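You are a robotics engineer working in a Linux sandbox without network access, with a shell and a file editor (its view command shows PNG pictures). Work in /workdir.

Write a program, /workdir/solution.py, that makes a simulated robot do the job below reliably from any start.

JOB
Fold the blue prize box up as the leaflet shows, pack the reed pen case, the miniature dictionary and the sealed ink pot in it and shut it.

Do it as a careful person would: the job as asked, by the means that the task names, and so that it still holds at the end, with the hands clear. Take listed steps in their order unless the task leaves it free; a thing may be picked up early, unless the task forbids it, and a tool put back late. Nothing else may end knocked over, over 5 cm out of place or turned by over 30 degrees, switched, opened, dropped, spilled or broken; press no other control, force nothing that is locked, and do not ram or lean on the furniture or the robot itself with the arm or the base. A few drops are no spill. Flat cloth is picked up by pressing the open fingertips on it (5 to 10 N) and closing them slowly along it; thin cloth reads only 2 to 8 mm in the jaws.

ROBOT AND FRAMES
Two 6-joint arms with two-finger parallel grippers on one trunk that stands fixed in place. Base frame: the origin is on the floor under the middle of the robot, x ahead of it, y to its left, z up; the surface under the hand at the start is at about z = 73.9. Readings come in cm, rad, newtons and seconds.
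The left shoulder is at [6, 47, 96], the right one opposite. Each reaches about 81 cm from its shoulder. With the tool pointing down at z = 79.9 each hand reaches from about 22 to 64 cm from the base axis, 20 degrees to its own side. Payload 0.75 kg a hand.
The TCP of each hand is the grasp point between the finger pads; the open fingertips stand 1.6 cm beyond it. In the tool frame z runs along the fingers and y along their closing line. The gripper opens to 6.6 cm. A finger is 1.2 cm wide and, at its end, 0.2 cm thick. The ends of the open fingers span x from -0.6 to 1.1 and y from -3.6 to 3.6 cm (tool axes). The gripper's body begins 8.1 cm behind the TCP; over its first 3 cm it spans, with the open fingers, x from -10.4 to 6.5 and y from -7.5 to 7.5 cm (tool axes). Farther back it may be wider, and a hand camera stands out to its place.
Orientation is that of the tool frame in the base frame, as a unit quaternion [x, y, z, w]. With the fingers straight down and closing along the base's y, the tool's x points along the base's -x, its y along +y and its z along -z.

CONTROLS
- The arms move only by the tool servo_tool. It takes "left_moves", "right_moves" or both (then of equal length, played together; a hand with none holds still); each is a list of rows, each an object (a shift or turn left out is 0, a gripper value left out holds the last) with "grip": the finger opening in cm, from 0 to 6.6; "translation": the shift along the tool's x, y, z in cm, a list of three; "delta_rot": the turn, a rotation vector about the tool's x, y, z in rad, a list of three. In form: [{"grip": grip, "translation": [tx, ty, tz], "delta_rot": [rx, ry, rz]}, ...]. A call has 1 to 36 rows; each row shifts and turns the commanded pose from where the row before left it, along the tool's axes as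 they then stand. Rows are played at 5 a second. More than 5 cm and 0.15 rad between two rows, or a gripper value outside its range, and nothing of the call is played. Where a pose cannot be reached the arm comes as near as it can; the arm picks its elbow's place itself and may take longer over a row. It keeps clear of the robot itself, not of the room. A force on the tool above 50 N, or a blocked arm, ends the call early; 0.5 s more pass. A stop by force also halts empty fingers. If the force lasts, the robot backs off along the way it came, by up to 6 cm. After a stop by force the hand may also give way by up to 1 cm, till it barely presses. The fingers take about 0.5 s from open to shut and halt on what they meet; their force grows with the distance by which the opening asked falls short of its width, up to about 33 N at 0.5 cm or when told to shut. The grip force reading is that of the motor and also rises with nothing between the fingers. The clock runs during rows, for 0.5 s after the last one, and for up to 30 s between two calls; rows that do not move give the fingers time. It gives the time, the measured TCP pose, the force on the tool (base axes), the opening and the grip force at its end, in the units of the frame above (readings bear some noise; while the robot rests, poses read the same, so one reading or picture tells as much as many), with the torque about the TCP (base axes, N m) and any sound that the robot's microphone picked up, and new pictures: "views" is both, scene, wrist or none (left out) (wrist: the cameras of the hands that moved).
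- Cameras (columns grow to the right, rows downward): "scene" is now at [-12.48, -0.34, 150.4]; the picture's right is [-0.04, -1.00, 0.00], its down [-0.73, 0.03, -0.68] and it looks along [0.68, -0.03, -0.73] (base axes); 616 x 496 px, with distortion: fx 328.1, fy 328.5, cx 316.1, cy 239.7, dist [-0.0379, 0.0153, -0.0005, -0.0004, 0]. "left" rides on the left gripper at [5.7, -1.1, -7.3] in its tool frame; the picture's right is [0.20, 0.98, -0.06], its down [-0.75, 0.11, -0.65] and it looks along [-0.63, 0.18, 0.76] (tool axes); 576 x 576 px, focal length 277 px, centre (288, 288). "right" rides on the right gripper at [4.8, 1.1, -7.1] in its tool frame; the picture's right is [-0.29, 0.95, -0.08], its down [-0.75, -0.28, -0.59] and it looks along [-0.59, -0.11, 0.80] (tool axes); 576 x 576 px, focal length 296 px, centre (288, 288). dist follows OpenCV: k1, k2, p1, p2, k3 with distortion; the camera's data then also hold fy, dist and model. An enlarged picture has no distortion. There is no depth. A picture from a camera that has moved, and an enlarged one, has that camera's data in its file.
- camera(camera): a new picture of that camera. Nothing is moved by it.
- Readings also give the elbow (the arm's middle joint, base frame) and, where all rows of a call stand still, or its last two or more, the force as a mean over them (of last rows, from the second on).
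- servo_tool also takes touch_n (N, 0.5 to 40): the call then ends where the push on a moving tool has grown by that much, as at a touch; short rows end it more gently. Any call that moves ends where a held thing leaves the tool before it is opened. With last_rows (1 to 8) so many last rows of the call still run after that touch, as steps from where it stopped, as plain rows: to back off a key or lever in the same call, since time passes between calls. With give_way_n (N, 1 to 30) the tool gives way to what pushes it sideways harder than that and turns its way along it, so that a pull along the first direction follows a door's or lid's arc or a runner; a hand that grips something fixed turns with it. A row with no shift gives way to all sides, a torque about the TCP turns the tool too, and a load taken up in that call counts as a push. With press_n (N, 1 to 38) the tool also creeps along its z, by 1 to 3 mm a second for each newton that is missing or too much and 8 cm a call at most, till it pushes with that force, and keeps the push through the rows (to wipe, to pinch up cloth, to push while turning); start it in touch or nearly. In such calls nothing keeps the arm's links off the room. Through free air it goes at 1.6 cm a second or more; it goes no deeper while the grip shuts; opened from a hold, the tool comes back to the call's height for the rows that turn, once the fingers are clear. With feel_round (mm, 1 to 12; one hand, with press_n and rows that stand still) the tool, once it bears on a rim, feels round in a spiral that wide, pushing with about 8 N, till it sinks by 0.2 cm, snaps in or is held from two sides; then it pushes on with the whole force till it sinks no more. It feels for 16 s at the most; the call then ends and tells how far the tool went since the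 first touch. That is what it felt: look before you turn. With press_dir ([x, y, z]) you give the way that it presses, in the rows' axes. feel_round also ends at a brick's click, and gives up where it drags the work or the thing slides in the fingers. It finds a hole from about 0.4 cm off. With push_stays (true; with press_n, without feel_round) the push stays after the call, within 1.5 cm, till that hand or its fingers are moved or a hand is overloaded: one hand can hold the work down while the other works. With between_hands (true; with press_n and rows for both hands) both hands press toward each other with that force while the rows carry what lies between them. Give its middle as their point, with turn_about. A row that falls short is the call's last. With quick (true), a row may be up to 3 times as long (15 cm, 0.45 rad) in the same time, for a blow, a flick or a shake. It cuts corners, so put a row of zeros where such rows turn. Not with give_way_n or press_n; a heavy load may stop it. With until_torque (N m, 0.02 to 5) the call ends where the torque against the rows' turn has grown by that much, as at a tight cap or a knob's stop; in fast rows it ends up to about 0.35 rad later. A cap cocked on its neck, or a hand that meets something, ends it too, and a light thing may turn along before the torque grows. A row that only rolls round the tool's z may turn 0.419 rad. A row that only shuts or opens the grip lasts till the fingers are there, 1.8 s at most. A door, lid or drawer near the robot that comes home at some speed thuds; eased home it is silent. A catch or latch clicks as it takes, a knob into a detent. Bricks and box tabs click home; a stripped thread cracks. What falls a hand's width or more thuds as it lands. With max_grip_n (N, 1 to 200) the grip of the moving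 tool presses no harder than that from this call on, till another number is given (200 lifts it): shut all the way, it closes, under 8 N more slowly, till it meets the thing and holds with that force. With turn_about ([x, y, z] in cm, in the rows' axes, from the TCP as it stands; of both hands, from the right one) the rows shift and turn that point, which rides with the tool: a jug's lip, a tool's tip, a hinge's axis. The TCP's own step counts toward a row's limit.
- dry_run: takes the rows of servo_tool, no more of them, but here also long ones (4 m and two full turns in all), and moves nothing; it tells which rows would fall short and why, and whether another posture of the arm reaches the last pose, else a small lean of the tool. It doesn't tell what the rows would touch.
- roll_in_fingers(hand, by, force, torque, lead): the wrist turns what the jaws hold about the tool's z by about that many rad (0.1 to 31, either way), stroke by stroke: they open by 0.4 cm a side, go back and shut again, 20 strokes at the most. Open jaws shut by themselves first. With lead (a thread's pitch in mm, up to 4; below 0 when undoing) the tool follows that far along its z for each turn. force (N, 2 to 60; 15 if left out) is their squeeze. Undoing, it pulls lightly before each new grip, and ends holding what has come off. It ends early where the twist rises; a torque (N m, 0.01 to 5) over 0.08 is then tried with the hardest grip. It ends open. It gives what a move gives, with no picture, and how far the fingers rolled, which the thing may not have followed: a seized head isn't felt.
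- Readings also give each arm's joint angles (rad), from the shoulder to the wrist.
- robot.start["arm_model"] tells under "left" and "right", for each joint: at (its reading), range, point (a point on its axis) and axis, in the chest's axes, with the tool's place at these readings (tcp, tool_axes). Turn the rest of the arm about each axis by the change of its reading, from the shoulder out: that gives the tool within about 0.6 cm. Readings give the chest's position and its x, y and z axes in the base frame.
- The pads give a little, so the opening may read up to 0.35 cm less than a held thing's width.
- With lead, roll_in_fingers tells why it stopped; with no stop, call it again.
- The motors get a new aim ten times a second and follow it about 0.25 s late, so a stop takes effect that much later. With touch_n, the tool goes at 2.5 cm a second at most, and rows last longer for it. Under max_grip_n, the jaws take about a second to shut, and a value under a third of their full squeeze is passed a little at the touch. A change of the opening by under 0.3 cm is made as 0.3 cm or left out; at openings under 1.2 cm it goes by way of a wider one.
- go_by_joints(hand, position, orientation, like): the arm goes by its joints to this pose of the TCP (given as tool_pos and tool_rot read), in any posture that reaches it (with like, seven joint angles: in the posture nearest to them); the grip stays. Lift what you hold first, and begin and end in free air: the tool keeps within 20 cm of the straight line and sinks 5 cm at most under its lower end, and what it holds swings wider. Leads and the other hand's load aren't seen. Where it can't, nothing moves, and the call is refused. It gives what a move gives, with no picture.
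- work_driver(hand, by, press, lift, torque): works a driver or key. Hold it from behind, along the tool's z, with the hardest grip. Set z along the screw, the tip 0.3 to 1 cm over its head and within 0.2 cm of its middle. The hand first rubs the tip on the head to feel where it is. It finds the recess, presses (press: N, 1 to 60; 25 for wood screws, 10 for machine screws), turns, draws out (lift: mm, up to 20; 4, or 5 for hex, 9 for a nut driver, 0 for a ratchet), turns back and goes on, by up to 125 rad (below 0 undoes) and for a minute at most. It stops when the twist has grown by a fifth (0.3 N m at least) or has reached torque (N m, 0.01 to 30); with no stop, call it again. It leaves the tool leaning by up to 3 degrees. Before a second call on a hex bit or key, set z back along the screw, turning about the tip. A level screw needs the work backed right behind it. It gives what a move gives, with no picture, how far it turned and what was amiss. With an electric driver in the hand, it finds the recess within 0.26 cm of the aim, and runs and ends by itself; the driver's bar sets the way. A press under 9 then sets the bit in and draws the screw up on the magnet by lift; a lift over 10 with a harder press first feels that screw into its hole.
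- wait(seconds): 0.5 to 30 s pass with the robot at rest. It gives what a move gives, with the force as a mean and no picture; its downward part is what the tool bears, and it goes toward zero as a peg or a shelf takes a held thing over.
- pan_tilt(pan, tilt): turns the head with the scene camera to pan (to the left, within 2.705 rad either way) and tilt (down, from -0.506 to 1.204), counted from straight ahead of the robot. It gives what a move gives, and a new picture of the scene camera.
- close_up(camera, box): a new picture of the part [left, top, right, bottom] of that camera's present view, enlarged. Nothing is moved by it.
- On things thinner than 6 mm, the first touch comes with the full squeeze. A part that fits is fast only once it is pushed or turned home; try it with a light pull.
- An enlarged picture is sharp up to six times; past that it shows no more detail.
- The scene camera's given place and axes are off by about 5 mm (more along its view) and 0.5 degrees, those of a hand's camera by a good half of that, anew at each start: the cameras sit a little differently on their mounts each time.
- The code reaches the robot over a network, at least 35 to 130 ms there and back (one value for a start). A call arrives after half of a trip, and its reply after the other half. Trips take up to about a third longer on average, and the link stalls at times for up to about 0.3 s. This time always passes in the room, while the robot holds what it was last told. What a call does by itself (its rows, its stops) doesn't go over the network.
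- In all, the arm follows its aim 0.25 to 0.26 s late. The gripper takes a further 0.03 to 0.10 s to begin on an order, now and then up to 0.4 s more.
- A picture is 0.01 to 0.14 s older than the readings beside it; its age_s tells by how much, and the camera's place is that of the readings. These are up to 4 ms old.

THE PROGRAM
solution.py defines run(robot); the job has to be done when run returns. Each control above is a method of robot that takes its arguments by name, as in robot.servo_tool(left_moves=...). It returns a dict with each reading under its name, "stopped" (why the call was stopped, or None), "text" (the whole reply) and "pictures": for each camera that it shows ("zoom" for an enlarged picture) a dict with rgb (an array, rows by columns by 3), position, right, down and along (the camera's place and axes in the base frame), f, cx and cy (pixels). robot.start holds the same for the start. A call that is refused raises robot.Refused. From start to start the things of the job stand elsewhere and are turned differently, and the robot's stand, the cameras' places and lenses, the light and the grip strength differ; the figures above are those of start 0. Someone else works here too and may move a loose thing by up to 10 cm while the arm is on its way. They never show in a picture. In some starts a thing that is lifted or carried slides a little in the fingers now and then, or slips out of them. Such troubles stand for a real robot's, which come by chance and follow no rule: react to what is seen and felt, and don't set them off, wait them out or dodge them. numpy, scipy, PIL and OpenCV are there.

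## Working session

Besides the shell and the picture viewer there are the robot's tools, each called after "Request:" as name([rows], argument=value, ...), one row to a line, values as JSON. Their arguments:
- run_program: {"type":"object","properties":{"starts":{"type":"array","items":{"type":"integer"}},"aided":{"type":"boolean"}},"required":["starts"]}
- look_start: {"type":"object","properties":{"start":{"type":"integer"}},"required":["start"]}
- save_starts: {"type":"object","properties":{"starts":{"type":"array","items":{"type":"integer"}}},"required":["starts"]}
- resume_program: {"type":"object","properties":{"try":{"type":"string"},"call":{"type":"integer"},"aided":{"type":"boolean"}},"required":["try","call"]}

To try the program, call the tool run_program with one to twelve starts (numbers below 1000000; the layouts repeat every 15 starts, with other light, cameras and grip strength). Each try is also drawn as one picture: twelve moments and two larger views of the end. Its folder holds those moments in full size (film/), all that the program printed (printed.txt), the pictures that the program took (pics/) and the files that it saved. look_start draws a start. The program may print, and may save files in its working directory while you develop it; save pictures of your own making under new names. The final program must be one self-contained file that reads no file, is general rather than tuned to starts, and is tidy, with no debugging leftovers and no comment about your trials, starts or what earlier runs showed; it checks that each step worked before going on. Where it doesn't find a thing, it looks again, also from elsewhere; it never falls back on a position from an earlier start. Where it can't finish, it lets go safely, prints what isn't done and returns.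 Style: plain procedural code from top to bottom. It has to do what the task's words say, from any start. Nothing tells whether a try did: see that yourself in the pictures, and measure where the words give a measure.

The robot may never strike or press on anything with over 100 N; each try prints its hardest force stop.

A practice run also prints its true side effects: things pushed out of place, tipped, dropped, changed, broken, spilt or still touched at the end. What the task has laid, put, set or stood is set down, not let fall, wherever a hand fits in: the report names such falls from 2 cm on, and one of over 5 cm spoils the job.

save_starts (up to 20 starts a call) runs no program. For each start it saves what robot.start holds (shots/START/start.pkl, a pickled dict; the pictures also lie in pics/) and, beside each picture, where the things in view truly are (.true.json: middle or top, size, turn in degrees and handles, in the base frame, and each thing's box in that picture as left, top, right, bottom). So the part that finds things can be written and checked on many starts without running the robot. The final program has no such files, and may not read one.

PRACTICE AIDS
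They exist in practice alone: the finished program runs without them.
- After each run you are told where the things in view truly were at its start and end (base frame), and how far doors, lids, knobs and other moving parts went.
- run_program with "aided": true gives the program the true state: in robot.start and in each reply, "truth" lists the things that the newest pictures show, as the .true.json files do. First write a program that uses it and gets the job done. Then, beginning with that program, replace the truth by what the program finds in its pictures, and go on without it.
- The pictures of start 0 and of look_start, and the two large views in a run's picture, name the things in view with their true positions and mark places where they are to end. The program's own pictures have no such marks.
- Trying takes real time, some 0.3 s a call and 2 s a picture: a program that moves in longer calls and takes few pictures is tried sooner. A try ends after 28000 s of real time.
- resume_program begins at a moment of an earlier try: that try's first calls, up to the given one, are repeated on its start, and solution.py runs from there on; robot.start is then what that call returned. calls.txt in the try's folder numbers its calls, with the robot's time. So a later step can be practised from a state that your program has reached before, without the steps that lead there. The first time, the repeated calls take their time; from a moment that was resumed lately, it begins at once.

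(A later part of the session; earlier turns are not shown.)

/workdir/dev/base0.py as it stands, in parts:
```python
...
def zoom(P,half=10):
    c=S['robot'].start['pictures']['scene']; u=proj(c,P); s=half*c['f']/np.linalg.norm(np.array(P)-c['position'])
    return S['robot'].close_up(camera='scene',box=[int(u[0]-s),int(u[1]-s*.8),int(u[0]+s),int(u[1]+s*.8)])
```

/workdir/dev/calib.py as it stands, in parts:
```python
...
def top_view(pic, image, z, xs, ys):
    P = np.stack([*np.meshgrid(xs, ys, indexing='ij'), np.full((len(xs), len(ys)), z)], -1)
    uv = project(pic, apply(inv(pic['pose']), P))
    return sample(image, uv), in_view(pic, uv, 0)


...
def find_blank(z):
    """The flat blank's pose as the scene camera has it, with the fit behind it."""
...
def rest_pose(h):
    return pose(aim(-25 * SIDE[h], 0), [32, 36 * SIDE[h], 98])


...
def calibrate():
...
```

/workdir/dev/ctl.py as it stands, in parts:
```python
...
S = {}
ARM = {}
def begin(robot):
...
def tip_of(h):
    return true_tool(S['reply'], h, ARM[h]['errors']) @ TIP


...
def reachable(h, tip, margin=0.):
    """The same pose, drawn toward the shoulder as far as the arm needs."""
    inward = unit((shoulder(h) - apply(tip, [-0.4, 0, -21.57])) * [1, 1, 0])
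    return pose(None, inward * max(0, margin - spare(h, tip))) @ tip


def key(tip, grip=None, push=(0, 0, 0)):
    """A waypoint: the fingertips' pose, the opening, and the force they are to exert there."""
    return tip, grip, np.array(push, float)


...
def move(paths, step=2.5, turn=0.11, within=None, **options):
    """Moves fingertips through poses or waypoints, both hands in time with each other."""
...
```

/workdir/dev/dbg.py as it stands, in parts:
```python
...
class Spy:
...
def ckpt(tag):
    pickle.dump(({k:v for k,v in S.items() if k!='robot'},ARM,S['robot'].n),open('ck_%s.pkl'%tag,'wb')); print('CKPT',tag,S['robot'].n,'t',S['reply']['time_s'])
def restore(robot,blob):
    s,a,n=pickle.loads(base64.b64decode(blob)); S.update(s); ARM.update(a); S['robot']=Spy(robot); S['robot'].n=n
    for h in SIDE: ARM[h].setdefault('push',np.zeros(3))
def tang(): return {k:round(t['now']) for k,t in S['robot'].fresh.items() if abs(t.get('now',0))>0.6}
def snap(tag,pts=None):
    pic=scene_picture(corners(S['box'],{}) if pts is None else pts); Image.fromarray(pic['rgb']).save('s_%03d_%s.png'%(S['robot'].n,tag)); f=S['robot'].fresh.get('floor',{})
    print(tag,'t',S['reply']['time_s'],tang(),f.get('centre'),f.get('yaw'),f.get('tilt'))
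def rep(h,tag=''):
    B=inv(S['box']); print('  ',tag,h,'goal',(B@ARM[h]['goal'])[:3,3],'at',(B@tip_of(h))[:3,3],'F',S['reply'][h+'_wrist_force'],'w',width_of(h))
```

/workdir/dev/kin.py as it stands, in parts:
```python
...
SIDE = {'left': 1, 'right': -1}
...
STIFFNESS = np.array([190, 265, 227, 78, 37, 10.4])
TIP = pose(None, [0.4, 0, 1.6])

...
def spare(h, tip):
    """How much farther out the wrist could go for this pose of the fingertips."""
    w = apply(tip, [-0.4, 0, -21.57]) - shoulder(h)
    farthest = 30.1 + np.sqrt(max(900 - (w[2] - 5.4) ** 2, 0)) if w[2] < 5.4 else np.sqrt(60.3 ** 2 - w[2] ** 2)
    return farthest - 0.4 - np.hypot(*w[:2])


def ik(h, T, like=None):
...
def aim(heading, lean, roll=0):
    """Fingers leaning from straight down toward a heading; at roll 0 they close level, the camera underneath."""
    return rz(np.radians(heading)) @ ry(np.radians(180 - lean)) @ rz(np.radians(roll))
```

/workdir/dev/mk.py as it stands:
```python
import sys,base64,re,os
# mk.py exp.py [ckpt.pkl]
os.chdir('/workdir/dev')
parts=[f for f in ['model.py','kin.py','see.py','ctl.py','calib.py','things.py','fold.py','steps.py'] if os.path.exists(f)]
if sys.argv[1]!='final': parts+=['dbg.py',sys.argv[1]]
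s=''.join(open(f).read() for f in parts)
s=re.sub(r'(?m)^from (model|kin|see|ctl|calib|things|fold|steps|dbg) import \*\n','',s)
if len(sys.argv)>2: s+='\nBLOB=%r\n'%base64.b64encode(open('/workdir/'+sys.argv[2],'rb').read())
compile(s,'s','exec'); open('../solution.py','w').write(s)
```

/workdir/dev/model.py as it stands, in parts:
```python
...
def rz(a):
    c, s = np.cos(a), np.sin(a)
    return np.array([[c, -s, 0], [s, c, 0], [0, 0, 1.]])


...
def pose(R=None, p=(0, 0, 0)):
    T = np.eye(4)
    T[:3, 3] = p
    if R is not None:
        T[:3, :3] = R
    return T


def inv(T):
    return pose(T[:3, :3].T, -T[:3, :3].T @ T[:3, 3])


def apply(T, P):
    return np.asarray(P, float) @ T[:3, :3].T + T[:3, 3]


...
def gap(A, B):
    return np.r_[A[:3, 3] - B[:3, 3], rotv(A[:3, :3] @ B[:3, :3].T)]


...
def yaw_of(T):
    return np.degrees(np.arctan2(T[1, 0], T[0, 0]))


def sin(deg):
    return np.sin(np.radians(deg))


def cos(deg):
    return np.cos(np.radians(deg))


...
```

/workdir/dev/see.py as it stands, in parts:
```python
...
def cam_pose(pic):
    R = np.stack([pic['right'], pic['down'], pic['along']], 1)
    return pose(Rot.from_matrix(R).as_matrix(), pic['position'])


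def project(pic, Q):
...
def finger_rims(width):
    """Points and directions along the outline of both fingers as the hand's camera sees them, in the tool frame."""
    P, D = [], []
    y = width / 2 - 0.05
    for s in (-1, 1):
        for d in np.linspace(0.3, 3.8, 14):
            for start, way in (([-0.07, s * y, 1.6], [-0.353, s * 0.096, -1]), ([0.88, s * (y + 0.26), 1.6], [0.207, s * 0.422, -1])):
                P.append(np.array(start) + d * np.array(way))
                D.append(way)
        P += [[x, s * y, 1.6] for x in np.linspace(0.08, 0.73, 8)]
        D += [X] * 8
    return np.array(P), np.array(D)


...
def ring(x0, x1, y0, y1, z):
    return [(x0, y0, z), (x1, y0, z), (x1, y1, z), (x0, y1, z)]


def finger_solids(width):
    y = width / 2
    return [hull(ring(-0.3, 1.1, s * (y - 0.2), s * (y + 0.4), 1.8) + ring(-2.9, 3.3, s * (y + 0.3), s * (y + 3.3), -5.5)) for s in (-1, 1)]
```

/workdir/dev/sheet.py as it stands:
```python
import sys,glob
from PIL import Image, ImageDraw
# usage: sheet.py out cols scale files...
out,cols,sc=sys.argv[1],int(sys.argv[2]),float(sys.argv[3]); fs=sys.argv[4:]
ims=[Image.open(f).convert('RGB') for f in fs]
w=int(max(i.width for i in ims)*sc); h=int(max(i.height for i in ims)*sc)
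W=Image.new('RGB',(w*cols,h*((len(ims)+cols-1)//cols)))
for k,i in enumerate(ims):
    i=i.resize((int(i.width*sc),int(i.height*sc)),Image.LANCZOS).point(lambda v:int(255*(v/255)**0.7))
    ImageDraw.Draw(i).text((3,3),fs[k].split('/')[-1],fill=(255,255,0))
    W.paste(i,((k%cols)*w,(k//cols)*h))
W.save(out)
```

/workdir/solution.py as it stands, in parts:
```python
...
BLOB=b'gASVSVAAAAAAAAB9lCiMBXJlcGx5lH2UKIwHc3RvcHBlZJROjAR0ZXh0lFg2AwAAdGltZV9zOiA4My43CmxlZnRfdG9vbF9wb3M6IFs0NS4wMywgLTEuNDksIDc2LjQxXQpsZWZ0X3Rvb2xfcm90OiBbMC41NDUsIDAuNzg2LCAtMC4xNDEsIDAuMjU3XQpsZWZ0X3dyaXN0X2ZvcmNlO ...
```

View /workdir/runs/011_start6/film.png

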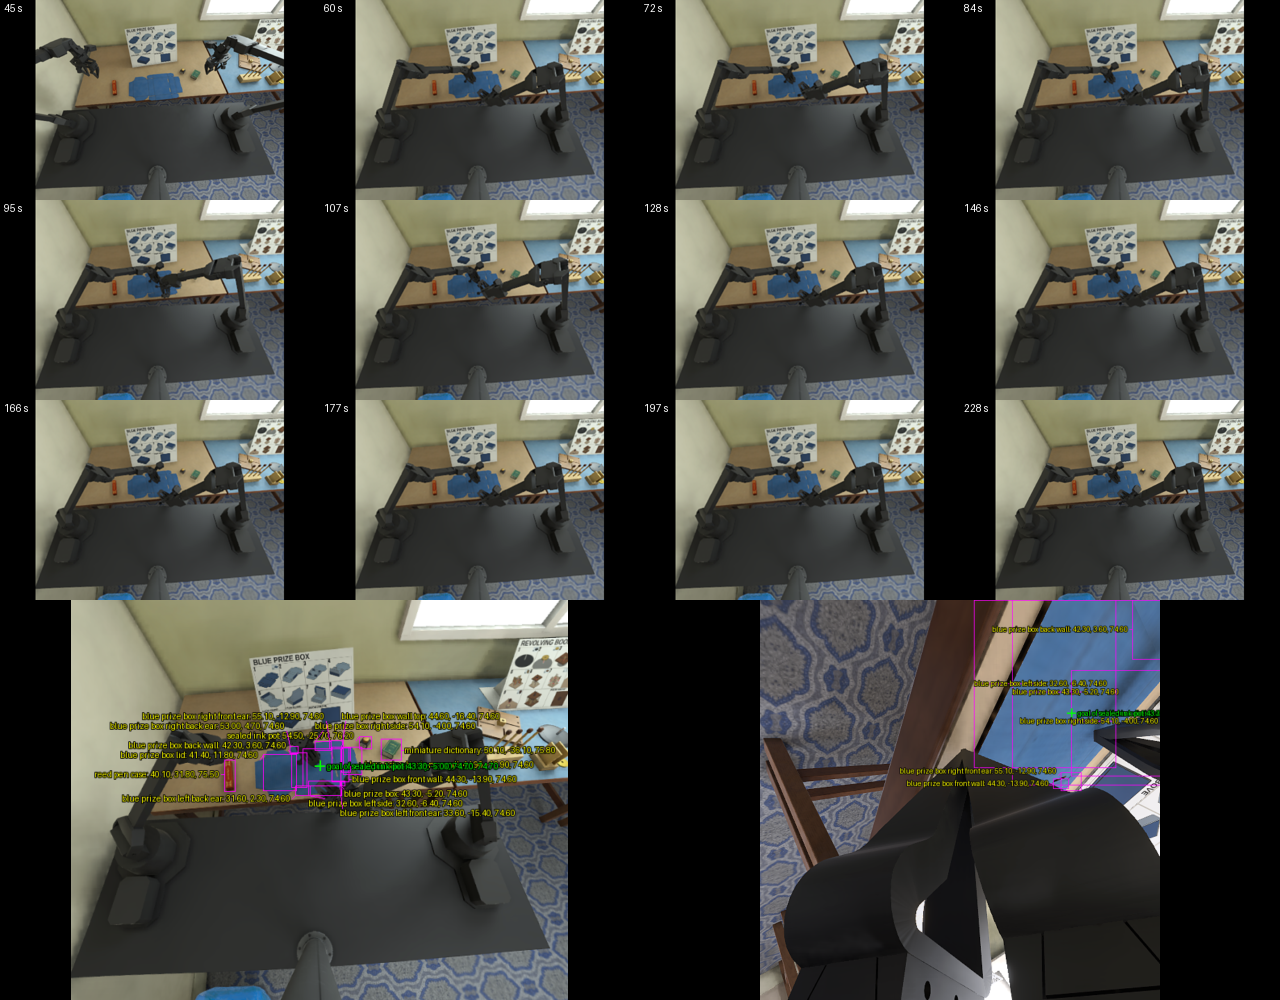

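```bash
cd /workdir; python3 dev/sheet.py view/a.png 4 0.45 runs/002_start0/pics/00[2-9]_zoom.png; python3 -c "
from PIL import Image
import glob
for f in sorted(glob.glob('runs/002_start0/pics/*zoom.png')): print(f,Image.open(f).size)"
```

```text
runs/002_start0/pics/002_zoom.png (616, 500)
runs/002_start0/pics/003_zoom.png (616, 500)
runs/002_start0/pics/004_zoom.png (616, 500)
runs/002_start0/pics/005_zoom.png (616, 500)
runs/002_start0/pics/006_zoom.png (616, 500)
runs/002_start0/pics/007_zoom.png (616, 500)
runs/002_start0/pics/008_zoom.png (616, 500)
runs/002_start0/pics/009_zoom.png (616, 500)
```

View /workdir/view/a.png

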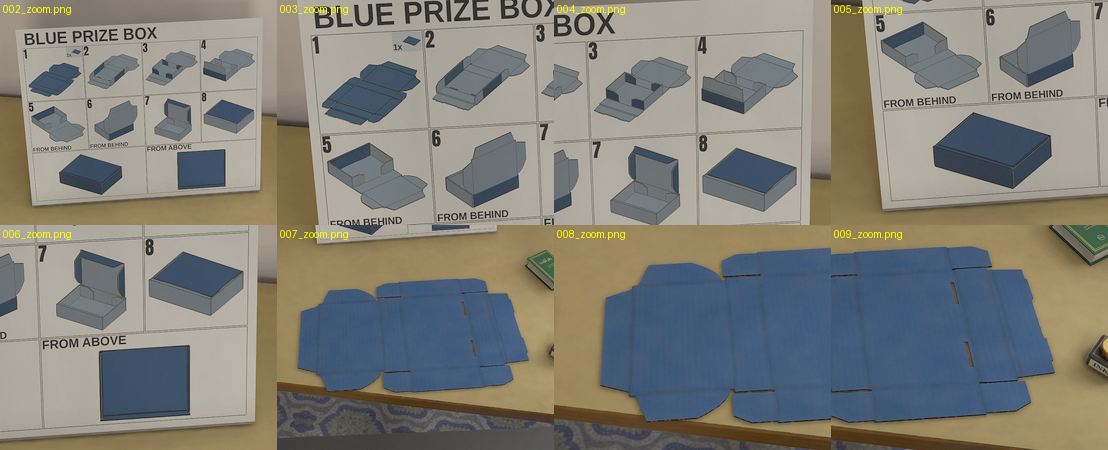

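```bash
cd /workdir/dev; python3 - <<'E'
s=open('see.py').read()
s=s.replace("y = width / 2 - 0.05\n","y = width / 2 + 0.015\n").replace("[-0.07, s * y, 1.6]","[-0.175, s * y, 1.78]").replace("[0.88, s * (y + 0.26), 1.6]","[0.79, s * (y + 0.26), 1.78]").replace("[[x, s * y, 1.6] for x in np.linspace(0.08, 0.73, 8)]","[[x, s * y, 1.78] for x in np.linspace(-0.02, 0.64, 8)]")
s=s.replace("ring(-0.3, 1.1, s * (y - 0.2), s * (y + 0.4), 1.8)","ring(-0.4, 1.0, s * (y - 0.2), s * (y + 0.45), 2)")
open('see.py','w').write(s)
s=open('kin.py').read()
s=s.replace("[0.4, 0, 1.6]","[0.3, 0, 1.78]").replace("[-0.4, 0, -21.57]","[-0.3, 0, -21.75]")
open('kin.py','w').write(s)
s=open('ctl.py').read()
s=s.replace("[-0.4, 0, -21.57]","[-0.3, 0, -21.75]")
open('ctl.py','w').write(s)
E
cat >> dbg.py <<'E'
def hsnap(h,tag,box=None):
    r=S['robot']
    pic=r.camera(camera=h)['pictures'][h] if box is None else r.close_up(camera=h,box=box)['pictures']['zoom']
    Image.fromarray(pic['rgb']).save('s_%03d_%s.png'%(r.n,tag)); f=r.fresh.get('floor',{})
    print(tag,'t',S['reply']['time_s'],tang(),f.get('centre'),f.get('yaw'),f.get('tilt'))
def hbox(h,p,r=80):
    pic=S['robot'].r.start['pictures'].get(h) or S['hl'][h]
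    uv=project(pic,apply(inv(tip_of(h)@inv(TIP)@ARM[h]['mount']),p))
    uv=np.clip(uv,r,576-r); return [int(v) for v in np.r_[uv-r,uv+r]]
E
cat > e3.py <<'E'
def run(robot):
    begin(Spy(robot)); S['hl']={h:{k:v for k,v in robot.start['pictures'][h].items() if k!='rgb'} for h in SIDE}
    calibrate(); ckpt('cal'); B=S['box']; RB=B[:3,:3]
    # tool y toward the far side; the inner finger is at -y
    def P(lean,u,z,w): return B@pose(aim(180,lean,-90),(u,-4,z))@pose(None,(0,w/2,0))
    print(P(5,0,0,0)[:3,:3], spare('right',P(3,6.6,.15,6.6)), spare('right',P(-25,8,.15,5)))
    move({'right':[P(5,7,3,6.6)],'left':[reachable('left',B@pose(aim(-80,30,0),(8,12,5)),1)]},within=0.3)
    move({'right':[P(5,7,1.2,6.6)]},within=0.15); bx=hbox('left',apply(B,(11,-4,1)),70)
    move({'right':[key(P(5,7,0.42,6.6),push=(0,0,-6))]},step=0.3); rep('right'); hsnap('left','down',bx)
    move({'right':[key(P(5,6.2,0.42,6.6),push=(0,0,-6))]},step=0.3); rep('right'); hsnap('left','edge',bx)
    for part in (((4,6.3),(3,6.0),(2,5.7),(0,5.4)),((-3,5.1),(-6,5.1)),((-10,4.8),(-15,4.8)),((-20,4.5),(-25,4.2))):
        move({'right':[key(P(l,min(12.8-w,8.2),max(.15,w*sin(l)-.15),w),w,push=(0,0,-14)) for l,w in part]}); rep('right'); print(S['reply']['right_grasp_force']); hsnap('left','roll',bx)
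    snap('end')
E
python3 mk.py e3.py
```

```text
(no output)
```

Request:
run_program(starts=[6], aided=true)

```text
start 6: the program crashed; ended at 0 s after 0 calls; force stops 0; side effects: none; picture: runs/012_start6/film.png
truly, at the start (base frame, cm): blue prize box middle [40.3, -6.4, 74.6], turned 4.0 degrees; reed pen case middle [40.1, 31.8, 75.5], turned 10.0 degrees; blue prize box inside top [40.3, -6.2, 74.7], turned 4.0 degrees; miniature dictionary middle [50.1, -36.1, 75.8], turned -127.0 degrees; sealed ink pot middle [54.5, -25.7, 76.2], turned -128.0 degrees; blue prize box lid middle [39.2, 10.7, 74.6], turned to -0.0 degrees (shut 90.0, open 0.0); blue prize box back wall middle [39.7, 2.4, 74.6], turned to -0.0 degrees (shut 90.0, open 0.0); blue prize box left lid wing middle [29.4, 10.3, 74.6], turned to 0.0 degrees (shut 90.0, open 0.0); blue prize box left back ear middle [29.0, 1.6, 74.6], turned to 0.0 degrees (shut 90.0, open 0.0); blue prize box inner wall middle [41.3, -20.1, 74.6], turned to 0.0 degrees (shut 90.0, open 0.0); blue prize box lid flap middle [38.6, 18.5, 74.6], turned to 0.0 degrees (shut 90.0, open 0.0); blue prize box wall top middle [41.1, -17.7, 74.6], turned to -0.0 degrees (shut 90.0, open 0.0); blue prize box left side middle [29.6, -7.1, 74.6], turned to 0.0 degrees (shut 90.0, open 0.0); blue prize box right lid wing middle [48.9, 11.6, 74.6], turned to 0.0 degrees (shut 90.0, open 0.0); blue prize box front wall middle [40.9, -15.2, 74.6], turned to -0.0 degrees (shut 90.0, open 0.0); blue prize box right back ear middle [50.5, 3.1, 74.6], turned to 0.0 degrees (shut 90.0, open 0.0)
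truly, at the end (base frame, cm): blue prize box middle [40.3, -6.4, 74.6], turned 4.0 degrees; reed pen case middle [40.1, 31.8, 75.5], turned 10.0 degrees; blue prize box inside top [40.3, -6.2, 74.7], turned 4.0 degrees; miniature dictionary middle [50.1, -36.1, 75.8], turned -127.0 degrees; sealed ink pot middle [54.5, -25.7, 76.2], turned -128.0 degrees; blue prize box lid middle [39.2, 10.7, 74.6], turned to -0.0 degrees (shut 90.0, open 0.0); blue prize box back wall middle [39.7, 2.4, 74.6], turned to -0.0 degrees (shut 90.0, open 0.0); blue prize box left lid wing middle [29.4, 10.3, 74.6], turned to 0.0 degrees (shut 90.0, open 0.0); blue prize box left back ear middle [29.0, 1.6, 74.6], turned to 0.0 degrees (shut 90.0, open 0.0); blue prize box inner wall middle [41.3, -20.1, 74.6], turned to 0.0 degrees (shut 90.0, open 0.0); blue prize box lid flap middle [38.6, 18.5, 74.6], turned to 0.0 degrees (shut 90.0, open 0.0); blue prize box wall top middle [41.1, -17.7, 74.6], turned to -0.0 degrees (shut 90.0, open 0.0); blue prize box left side middle [29.6, -7.1, 74.6], turned to 0.0 degrees (shut 90.0, open 0.0); blue prize box right lid wing middle [48.9, 11.6, 74.6], turned to 0.0 degrees (shut 90.0, open 0.0); blue prize box front wall middle [40.9, -15.2, 74.6], turned to -0.0 degrees (shut 90.0, open 0.0); blue prize box right back ear middle [50.5, 3.1, 74.6], turned to 0.0 degrees (shut 90.0, open 0.0)
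truly, parts that move: blue prize box lid turns from 90 (shut) to 0 (open) degrees: -0 at the start, -0 to -0 on the way, -0 at the end; blue prize box back wall turns from 90 (shut) to 0 (open) degrees: -0 at the start, -0 to -0 on the way, -0 at the end; blue prize box left lid wing turns from 90 (shut) to 0 (open) degrees: 0 at the start, 0 to 0 on the way, 0 at the end; blue prize box left back ear turns from 90 (shut) to 0 (open) degrees: 0 at the start, 0 to 0 on the way, 0 at the end; blue prize box inner wall turns from 90 (shut) to 0 (open) degrees: 0 at the start, 0 to 0 on the way, 0 at the end; blue prize box lid flap turns from 90 (shut) to 0 (open) degrees: 0 at the start, 0 to 0 on the way, 0 at the end; blue prize box wall top turns from 90 (shut) to 0 (open) degrees: -0 at the start, -0 to -0 on the way, -0 at the end; blue prize box left side turns from 90 (shut) to 0 (open) degrees: 0 at the start, 0 to 0 on the way, 0 at the end
Traceback (most recent call last):
  File "solution.py", line 763, in run
    calibrate(); ckpt('cal'); B=S['box']; RB=B[:3,:3]
    ~~~~~~~~~^^
  File "solution.py", line 685, in calibrate
    move({h: [(rest_pose(h), 6.6)] for h in SIDE}, step=3.5, within=9)
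    ~~~~^^^^^^^^^^^^^^^^^^^^^^^^^^^^^^^^^^^^^^^^^^^^^^^^^^^^^^^^^^^^^^
  File "solution.py", line 541, in move
    for h, (goal, grip, push) in legs.items():
           ^^^^^^^^^^^^^^^^^^
ValueError: not enough values to unpack (expected 3, got 2)
```

```bash
cd /workdir/dev; sed -i 's/\[(rest_pose(h), 6.6)\]/[key(rest_pose(h), 6.6)]/' calib.py; python3 - <<'E'
import sys; sys.path.insert(0,'.')
from kin import *
np.set_printoptions(precision=2,suppress=True)
print(aim(180,5,-90)); print(aim(0,5,90))
B=pose(rz(.07),[40.3,-6.4,74.6])
def P(lean,u,z,w): return B@pose(aim(180,lean,-90),(u,-4,z))@pose(None,(0,w/2,0))
for a in (P(5,7,.4,6.6),P(-25,8,.15,4.2)): print(spare('right',a), np.degrees(ik('right',a@inv(TIP))))
E
python3 mk.py e3.py
```

```text
[[ 0.    1.   -0.09]
 [ 1.   -0.    0.  ]
 [-0.   -0.09 -1.  ]]
[[-0.    1.    0.09]
 [ 1.    0.    0.  ]
 [-0.    0.09 -1.  ]]
-0.4474104102973726 [ 38.48  68.82  30.58   2.84  84.73 124.11]
8.399363149675459 [ 45.84  46.65  77.67 -26.27  39.56 149.88]
```

```bash
cd /workdir/dev; sed -i 's/(u,-4,z)/(u,-5.3,z)/; s/(11,-4,1)/(11,-5,1)/' e3.py; python3 mk.py e3.py
```

```text
(no output)
```

Request:
run_program(starts=[6], aided=true)

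```text
start 6: the program ran to its end; ended at 65 s after 54 calls; force stops 0; side effects: prize is still touched; picture: runs/013_start6/film.png
truly, at the start (base frame, cm): blue prize box middle [40.3, -6.4, 74.6], turned 4.0 degrees; reed pen case middle [40.1, 31.8, 75.5], turned 10.0 degrees; blue prize box inside top [40.3, -6.2, 74.7], turned 4.0 degrees; miniature dictionary middle [50.1, -36.1, 75.8], turned -127.0 degrees; sealed ink pot middle [54.5, -25.7, 76.2], turned -128.0 degrees; blue prize box lid middle [39.2, 10.7, 74.6], turned to -0.0 degrees (shut 90.0, open 0.0); blue prize box back wall middle [39.7, 2.4, 74.6], turned to -0.0 degrees (shut 90.0, open 0.0); blue prize box left lid wing middle [29.4, 10.3, 74.6], turned to 0.0 degrees (shut 90.0, open 0.0); blue prize box left back ear middle [29.0, 1.6, 74.6], turned to 0.0 degrees (shut 90.0, open 0.0); blue prize box inner wall middle [41.3, -20.1, 74.6], turned to 0.0 degrees (shut 90.0, open 0.0); blue prize box lid flap middle [38.6, 18.5, 74.6], turned to 0.0 degrees (shut 90.0, open 0.0); blue prize box wall top middle [41.1, -17.7, 74.6], turned to -0.0 degrees (shut 90.0, open 0.0); blue prize box left side middle [29.6, -7.1, 74.6], turned to 0.0 degrees (shut 90.0, open 0.0); blue prize box right lid wing middle [48.9, 11.6, 74.6], turned to 0.0 degrees (shut 90.0, open 0.0); blue prize box front wall middle [40.9, -15.2, 74.6], turned to -0.0 degrees (shut 90.0, open 0.0); blue prize box right back ear middle [50.5, 3.1, 74.6], turned to 0.0 degrees (shut 90.0, open 0.0)
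truly, at the end (base frame, cm): blue prize box middle [40.2, -6.3, 74.6], turned 4.0 degrees; reed pen case middle [40.1, 31.8, 75.5], turned 10.0 degrees; blue prize box inside top [40.2, -6.2, 74.7], turned 4.0 degrees; miniature dictionary middle [50.1, -36.1, 75.8], turned -127.0 degrees; sealed ink pot middle [54.5, -25.7, 76.2], turned -128.0 degrees; blue prize box right front ear middle [51.6, -14.6, 74.6], turned to 0.0 degrees (shut 90.0, open 0.0); blue prize box right side middle [51.0, -5.6, 74.6], turned to 1.2 degrees (shut 90.0, open 0.0); blue prize box right back ear middle [50.4, 3.1, 74.6], turned to 0.0 degrees (shut 90.0, open 0.0); blue prize box right lid wing middle [48.9, 11.7, 74.6], turned to 0.0 degrees (shut 90.0, open 0.0); blue prize box front wall middle [40.8, -15.1, 74.6], turned to 0.2 degrees (shut 90.0, open 0.0); blue prize box wall top middle [41.0, -17.6, 74.6], turned to -0.0 degrees (shut 90.0, open 0.0); blue prize box back wall middle [39.7, 2.5, 74.6], turned to -0.0 degrees (shut 90.0, open 0.0); blue prize box lid middle [39.1, 10.8, 74.6], turned to 0.0 degrees (shut 90.0, open 0.0); blue prize box inner wall middle [41.1, -20.1, 74.6], turned to -0.0 degrees (shut 90.0, open 0.0); blue prize box lid flap middle [38.6, 18.6, 74.6], turned to 0.0 degrees (shut 90.0, open 0.0); blue prize box left lid wing middle [29.3, 10.4, 74.6], turned to -0.0 degrees (shut 90.0, open 0.0)
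truly, parts that move: blue prize box lid turns from 90 (shut) to 0 (open) degrees: -0 at the start, -0 to -0 on the way, 0 at the end; blue prize box back wall turns from 90 (shut) to 0 (open) degrees: -0 at the start, -0 to -0 on the way, -0 at the end; blue prize box left lid wing turns from 90 (shut) to 0 (open) degrees: 0 at the start, 0 to 0 on the way, -0 at the end; blue prize box left back ear turns from 90 (shut) to 0 (open) degrees: 0 at the start, 0 to 0 on the way, 0 at the end; blue prize box inner wall turns from 90 (shut) to 0 (open) degrees: 0 at the start, 0 to 0 on the way, -0 at the end; blue prize box lid flap turns from 90 (shut) to 0 (open) degrees: 0 at the start, 0 to 0 on the way, 0 at the end; blue prize box wall top turns from 90 (shut) to 0 (open) degrees: -0 at the start, -0 to -0 on the way, -0 at the end; blue prize box left side turns from 90 (shut) to 0 (open) degrees: 0 at the start, 0 to 0 on the way, 0 at the end
left 302 0.84
left 145 0.77
left 285 0.89
left 206 0.71
left 261 0.88
left 227 0.82
right 247 0.85
right 117 0.69
right 197 0.78
right 133 0.87
right 207 0.88
right 218 0.99
calibration misfit 0.5642896816799804
CKPT cal 31 t 43.2
[[-0.08  0.99 -0.09]
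 [ 1.    0.08 -0.01]
 [-0.   -0.09 -1.  ]] 0.1830545956521803 8.055869025172981
   BEYOND ['right', 'left'] -0.4
   BEYOND ['right'] -0.4
   BEYOND ['right'] -0.4
   BEYOND ['right'] -0.4
   BEYOND ['right'] -0.4
   BEYOND ['right'] -0.6
   BEYOND ['right'] -0.6
   BEYOND ['right'] -0.6
   BEYOND ['right'] -0.6
   BEYOND ['right'] -0.6
   BEYOND ['right'] -0.8
    right goal [10.29 -5.3   0.13] at [ 9.84 -5.68  0.23] F [2.9, 2.5, 16.2] w 6.52
down t 57.8 {} [40.3, -6.4, 74.6] 4.0 0
   BEYOND ['right'] -0.5
    right goal [ 9.49 -5.3   0.13] at [ 9.85 -5.65  0.22] F [-1.5, -2.1, 16.8] w 6.52
edge t 59.2 {} [40.3, -6.4, 74.6] 4.0 0
    right goal [10.1  -5.3   0.15] at [10.12 -5.66  0.22] F [7.3, 5.6, 9.9] w 5.58
6.2
roll t 60.8 {'far': 3} [40.3, -6.4, 74.6] 4.0 0
    right goal [10.24 -5.3   0.42] at [10.1  -5.7   0.47] F [6.6, 4.7, 10.2] w 5.08
0.1
roll t 62.0 {'far': 1} [40.1, -6.3, 74.6] 3.0 0
    right goal [10.32 -5.3   0.77] at [ 9.95 -5.72  0.8 ] F [5.7, 4.5, 10.5] w 4.75
0.1
roll t 63.3 {'far': 1} [40.2, -6.3, 74.6] 4.0 0
    right goal [10.1  -5.3   1.04] at [ 9.67 -5.74  1.13] F [2.5, 5.7, 10.4] w 4.14
0.0
roll t 64.5 {'far': 1} [40.2, -6.3, 74.6] 4.0 0
end t 64.5 {'far': 1} [40.2, -6.3, 74.6] 4.0 0
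```

```bash
cd /workdir; python3 dev/sheet.py view/a.png 3 0.7 runs/013_start6/s_0{3,4}*.png runs/013_start6/s_05[0-3]*.png; ls runs/013_start6
```

```text
calls.txt
ck_cal.pkl
film
film.png
pics
printed.txt
s_043_down.png
s_045_edge.png
s_047_roll.png
s_049_roll.png
s_051_roll.png
s_053_roll.png
s_054_end.png
solution.pyTraceback (most recent call last):
  File "/workdir/dev/sheet.py", line 5, in <module>
    ims=[Image.open(f).convert('RGB') for f in fs]
         ~~~~~~~~~~^^^
    fp = builtins.open(filename, "rb")
FileNotFoundError: [Errno 2] No such file or directory: 'runs/013_start6/s_03*.png'
```

View /workdir/view/a.png

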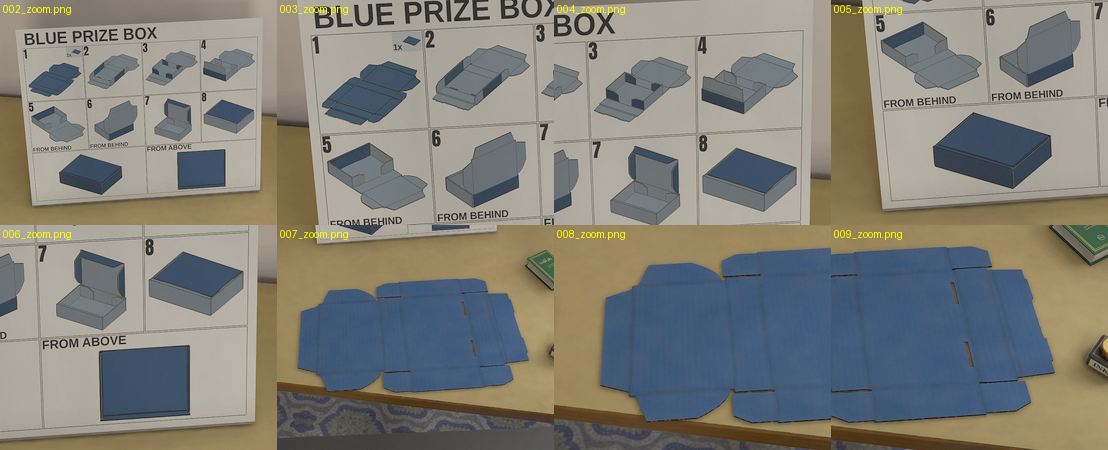

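```bash
cd /workdir; python3 dev/sheet.py view/a.png 3 0.7 runs/013_start6/s_04*.png runs/013_start6/s_05[0-3]*.png
```

```text
(no output)
```

View /workdir/view/a.png

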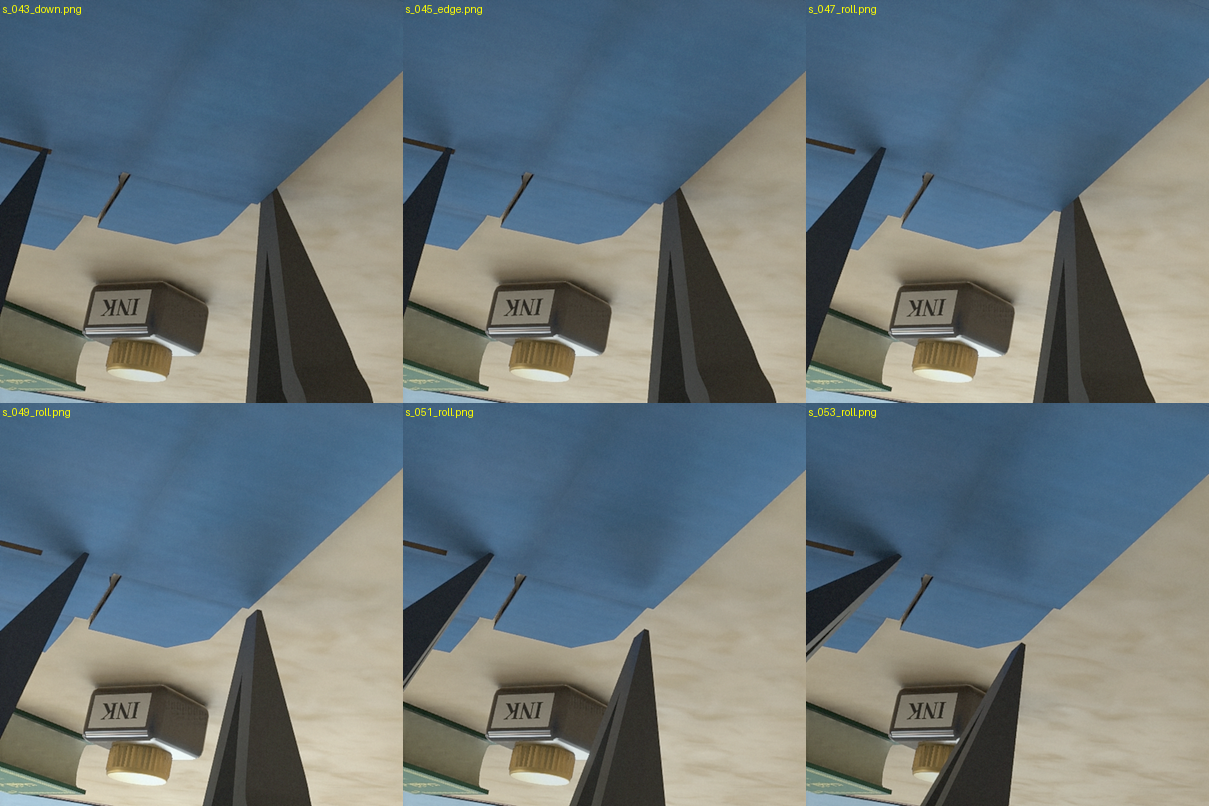

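```bash
cd /workdir/dev; cat > tv.py <<'E'
import sys; from dbg import *
import json
ims=[]
for k in range(15):
    st=pickle.load(open('../shots/%d/start.pkl'%k,'rb')); pic=st['pictures']['scene']; pic['pose']=cam_pose(pic)
    tr=json.load(open('../shots/%d/pics/000_scene.true.json'%k)); z=[t for t in tr['things'] if 'centre' in t and 'box' in t['name']][0]['centre'][2]
    xs,ys=np.arange(85,10,-0.3),np.arange(60,-60,-0.3)
    im,_=top_view(pic,pic['rgb'],z,xs,ys); im=(255*(im/255)**.7).astype('u1')
    for x in range(20,85,10): cv2.line(im,(0,int((85-x)/.3)),(400,int((85-x)/.3)),(255,255,255) if x==30 else (130,130,130),1)
    for y in range(-40,60,20): cv2.line(im,(int((60-y)/.3),0),(int((60-y)/.3),250),(130,130,130),1)
    cv2.putText(im,str(k),(5,20),0,.7,(255,255,0),2); ims.append(im)
Image.fromarray(np.vstack([np.hstack(ims[i:i+3]) for i in range(0,15,3)])).save('../view/a.png')
E
python3 tv.py
```

```text
(no output)
```

View /workdir/view/a.png

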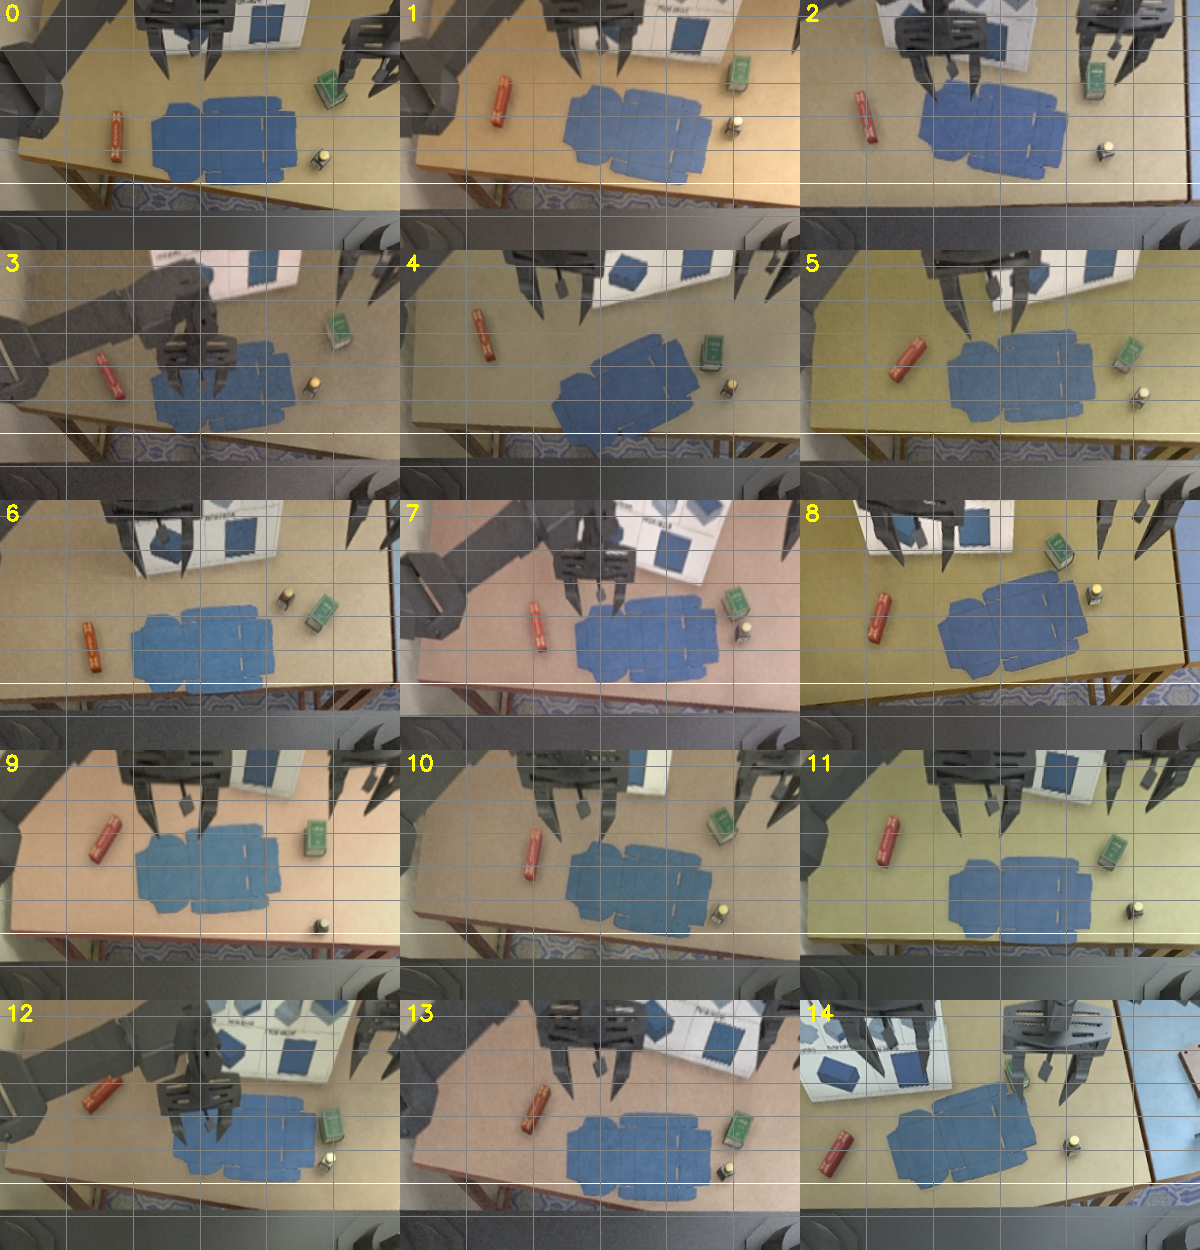

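```bash
cd /workdir/dev; cat > e4.py <<'E'
def run(robot):
    restore(robot,BLOB); B=S['box']
    D=lambda u,z,f=0:key(B@pose(aim(0,0,0),(u,2,z)),push=(0,0,-f))
    move({'right':[D(0,3)]},within=.3); move({'right':[D(0,.5),D(0,.15,5),D(-3,.15,5),D(-3,3)]},step=.5)
    move({'right':[rest_pose('right')]})
    pic,fit=find_blank(B[2,3]); B=pic['pose']@fit['T']; print(gap(B,S['box']),fit['count'],fit['share']); B=S['box']=pose(rz(np.radians(yaw_of(B))),[*B[:2,3],S['box'][2,3]]); RB=B[:3,:3]
    L=lambda p:B@pose(aim(-80,38,0),p)
    move({'left':[key(L((0,2,2)),0)]},within=0.2)
    move({'left':[L((0,2,0.6)),key(L((0,2,0.3)),push=(0,0,-14))]},step=0.4); rep('left')
    P=lambda u,z:key(B@pose(aim(45,45,90),(-u,-3,z)),0)
    move({'right':[P(16,3),P(16,-2.5)]}); rep('right'); snap('under')
    move({'right':[P(11.3,-2.5)]},step=1); rep('right'); snap('under')
    for z in (-1.5,-.5,.5,1.5):
        move({'right':[P(11.3-.2*(z+2.5),z)]},step=.5); rep('right'); snap('up')
    move({'right':[P(15,1)]}); snap('free'); ckpt('a')
    for a in (45,70,90,110,130,150):
        way=[P(14,0.3),P(12.3,.3)]+[P(8.65+3.2*cos(b)+.5*sin(b),3.2*sin(b)-.5*cos(b)) for b in range(30,a+1,5)]
        move({'right':[P(15,1)]+way},step=1); rep('right'); snap('hold%d'%a)
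        move({'right':way[::-3]+[P(15,1)]},step=1); snap('free'); S['reply']=S['robot'].wait(seconds=10); snap('wait')
    S['reply']=S['robot'].wait(seconds=30); snap('wait')
E
python3 mk.py e4.py runs/013_start6/ck_cal.pkl
```

```text
(no output)
```

Request:
resume_program(try="runs/013_start6", call=31, aided=true)

```text
start 6: the program ran to its end; ended at 195 s after 62 calls; force stops 2, the hardest at 61 N; side effects: the hand isn't clear of prize; picture: runs/014_start6/film.png
truly, at the start (base frame, cm): blue prize box middle [40.3, -6.4, 74.6], turned 4.0 degrees; reed pen case middle [40.1, 31.8, 75.5], turned 10.0 degrees; blue prize box inside top [40.3, -6.2, 74.7], turned 4.0 degrees; miniature dictionary middle [50.1, -36.1, 75.8], turned -127.0 degrees; sealed ink pot middle [54.5, -25.7, 76.2], turned -128.0 degrees; blue prize box lid middle [39.2, 10.7, 74.6], turned to -0.0 degrees (shut 90.0, open 0.0); blue prize box back wall middle [39.7, 2.4, 74.6], turned to -0.0 degrees (shut 90.0, open 0.0); blue prize box left lid wing middle [29.4, 10.3, 74.6], turned to 0.0 degrees (shut 90.0, open 0.0); blue prize box left back ear middle [29.0, 1.6, 74.6], turned to 0.0 degrees (shut 90.0, open 0.0); blue prize box inner wall middle [41.3, -20.1, 74.6], turned to 0.0 degrees (shut 90.0, open 0.0); blue prize box lid flap middle [38.6, 18.5, 74.6], turned to 0.0 degrees (shut 90.0, open 0.0); blue prize box wall top middle [41.1, -17.7, 74.6], turned to -0.0 degrees (shut 90.0, open 0.0); blue prize box left side middle [29.6, -7.1, 74.6], turned to 0.0 degrees (shut 90.0, open 0.0); blue prize box right lid wing middle [48.9, 11.6, 74.6], turned to 0.0 degrees (shut 90.0, open 0.0); blue prize box front wall middle [40.9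, -15.2, 74.6], turned to -0.0 degrees (shut 90.0, open 0.0); blue prize box right back ear middle [50.5, 3.1, 74.6], turned to 0.0 degrees (shut 90.0, open 0.0)
truly, at the end (base frame, cm): blue prize box middle [38.4, -6.7, 74.7], turned 3.0 degrees; reed pen case middle [40.1, 31.8, 75.5], turned 10.0 degrees; blue prize box inside top [38.4, -6.5, 74.8], turned 3.0 degrees; miniature dictionary middle [50.1, -36.1, 75.8], turned -127.0 degrees; sealed ink pot middle [54.5, -25.7, 76.2], turned -128.0 degrees; blue prize box left side middle [27.6, -7.2, 74.5], turned to -6.0 degrees (shut 90.0, open 0.0); blue prize box left front ear middle [28.0, -16.2, 74.6], turned to 1.3 degrees (shut 90.0, open 0.0); blue prize box back wall middle [38.0, 2.1, 74.7], turned to -0.2 degrees (shut 90.0, open 0.0); blue prize box right side middle [49.2, -6.2, 74.6], turned to 1.4 degrees (shut 90.0, open 0.0); blue prize box front wall middle [38.8, -15.5, 74.7], turned to 0.3 degrees (shut 90.0, open 0.0); blue prize box left back ear middle [27.2, 1.6, 74.6], turned to 1.3 degrees (shut 90.0, open 0.0); blue prize box right back ear middle [48.8, 2.6, 74.6], turned to 0.0 degrees (shut 90.0, open 0.0); blue prize box wall top middle [38.9, -18.0, 74.7], turned to 0.0 degrees (shut 90.0, open 0.0); blue prize box lid middle [37.6, 10.4, 74.7], turned to 0.0 degrees (shut 90.0, open 0.0); blue prize box inner wall middle [39.0, -20.4, 74.7], turned to -0.0 degrees (shut 90.0, open 0.0); blue prize box right front ear middle [49.6, -15.2, 74.6], turned to 0.0 degrees (shut 90.0, open 0.0)
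truly, parts that move: blue prize box lid turns from 90 (shut) to 0 (open) degrees: -0 at the start, -0 to -0 on the way, 0 at the end; blue prize box back wall turns from 90 (shut) to 0 (open) degrees: -0 at the start, -0.2 to 0.4 on the way, -0.2 at the end; blue prize box left lid wing turns from 90 (shut) to 0 (open) degrees: 0 at the start, 0 to 0 on the way, 0 at the end; blue prize box left back ear turns from 90 (shut) to 0 (open) degrees: 0 at the start, 0 to 1.3 on the way, 1.3 at the end; blue prize box inner wall turns from 90 (shut) to 0 (open) degrees: 0 at the start, 0 to 0 on the way, -0 at the end; blue prize box lid flap turns from 90 (shut) to 0 (open) degrees: 0 at the start, 0 to 0 on the way, -0 at the end; blue prize box wall top turns from 90 (shut) to 0 (open) degrees: -0 at the start, -0 to -0 on the way, 0 at the end; blue prize box left side turns from 90 (shut) to 0 (open) degrees: 0 at the start, -16.7 to 0 on the way, -6 at the end
stops so far: 2, the hardest at 61 N
stopped: None
    right goal [-11.24  -3.3    1.84] at [-11.24  -3.3    1.84] F [2.4, 0.3, 2.3] w 0.0
hold110 t 120.8 {'near': -6, 'near_fe': 1, 'far': 1, 'near_be': 1} [38.4, -6.7, 74.7] 3.0 0
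   [76 123s] right hand out of reach, approached as far as the arm can: row 9 (row 9: the arm would meet the robot's body; short by 0.7 cm and 0.0 rad)
   [76 123s] stops so far: 2, the hardest at 61 N
stopped: None
free t 123.4 {'near': -6, 'near_fe': 1, 'far': 1, 'near_be': 1} [38.4, -6.7, 74.7] 3.0 0
   [78 134s] stops so far: 2, the hardest at 61 N
wait t 134.2 {'near': -6, 'near_fe': 1, 'far': 1, 'near_be': 1} [38.4, -6.7, 74.7] 3.0 0
   [80 135s] right hand out of reach, approached as far as the arm can: row 1 (row 1: the arm would meet the robot's body; short by 1.3 cm and 0.017 rad)
   [80 135s] stops so far: 2, the hardest at 61 N
stopped: None
    right goal [-11.25  -3.25   1.8 ] at [-11.25  -3.25   1.8 ] F [1.0, 1.7, 2.0] w 0.0
hold130 t 135.2 {'near': -6, 'near_fe': 1, 'far': 1, 'near_be': 1} [38.4, -6.7, 74.7] 3.0 0
   [82 138s] right hand out of reach, approached as far as the arm can: row 11 (row 11: the arm would meet the robot's body; short by 0.7 cm and 0.0 rad)
   [82 138s] stops so far: 2, the hardest at 61 N
stopped: None
free t 138.3 {'near': -6, 'near_fe': 1, 'far': 1, 'near_be': 1} [38.4, -6.7, 74.7] 3.0 0
   [84 149s] stops so far: 2, the hardest at 61 N
wait t 149.1 {'near': -6, 'near_fe': 1, 'far': 1, 'near_be': 1} [38.4, -6.7, 74.7] 3.0 0
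   [86 150s] right hand out of reach, approached as far as the arm can: row 1 (row 1: the arm would meet the robot's body; short by 1.3 cm and 0.0 rad)
   [86 150s] stops so far: 2, the hardest at 61 N
stopped: None
    right goal [-11.18  -3.38   1.99] at [-11.18  -3.38   1.99] F [1.9, 1.1, 2.7] w 0.0
hold150 t 150.1 {'near': -6, 'near_fe': 1, 'far': 1, 'near_be': 1} [38.4, -6.7, 74.7] 3.0 0
   [88 154s] right hand out of reach, approached as far as the arm can: row 13 (row 13: the arm would meet the robot's body; short by 0.4 cm and 0.0 rad)
   [88 154s] stops so far: 2, the hardest at 61 N
stopped: None
free t 153.6 {'near': -6, 'near_fe': 1, 'far': 1, 'near_be': 1} [38.4, -6.7, 74.7] 3.0 0
   [90 164s] stops so far: 2, the hardest at 61 N
wait t 164.4 {'near': -6, 'near_fe': 1, 'far': 1, 'near_be': 1} [38.4, -6.7, 74.7] 3.0 0
   [92 195s] stops so far: 2, the hardest at 61 N
wait t 195.2 {'near': -6, 'near_fe': 1, 'far': 1, 'near_be': 1} [38.4, -6.7, 74.7] 3.0 0
```

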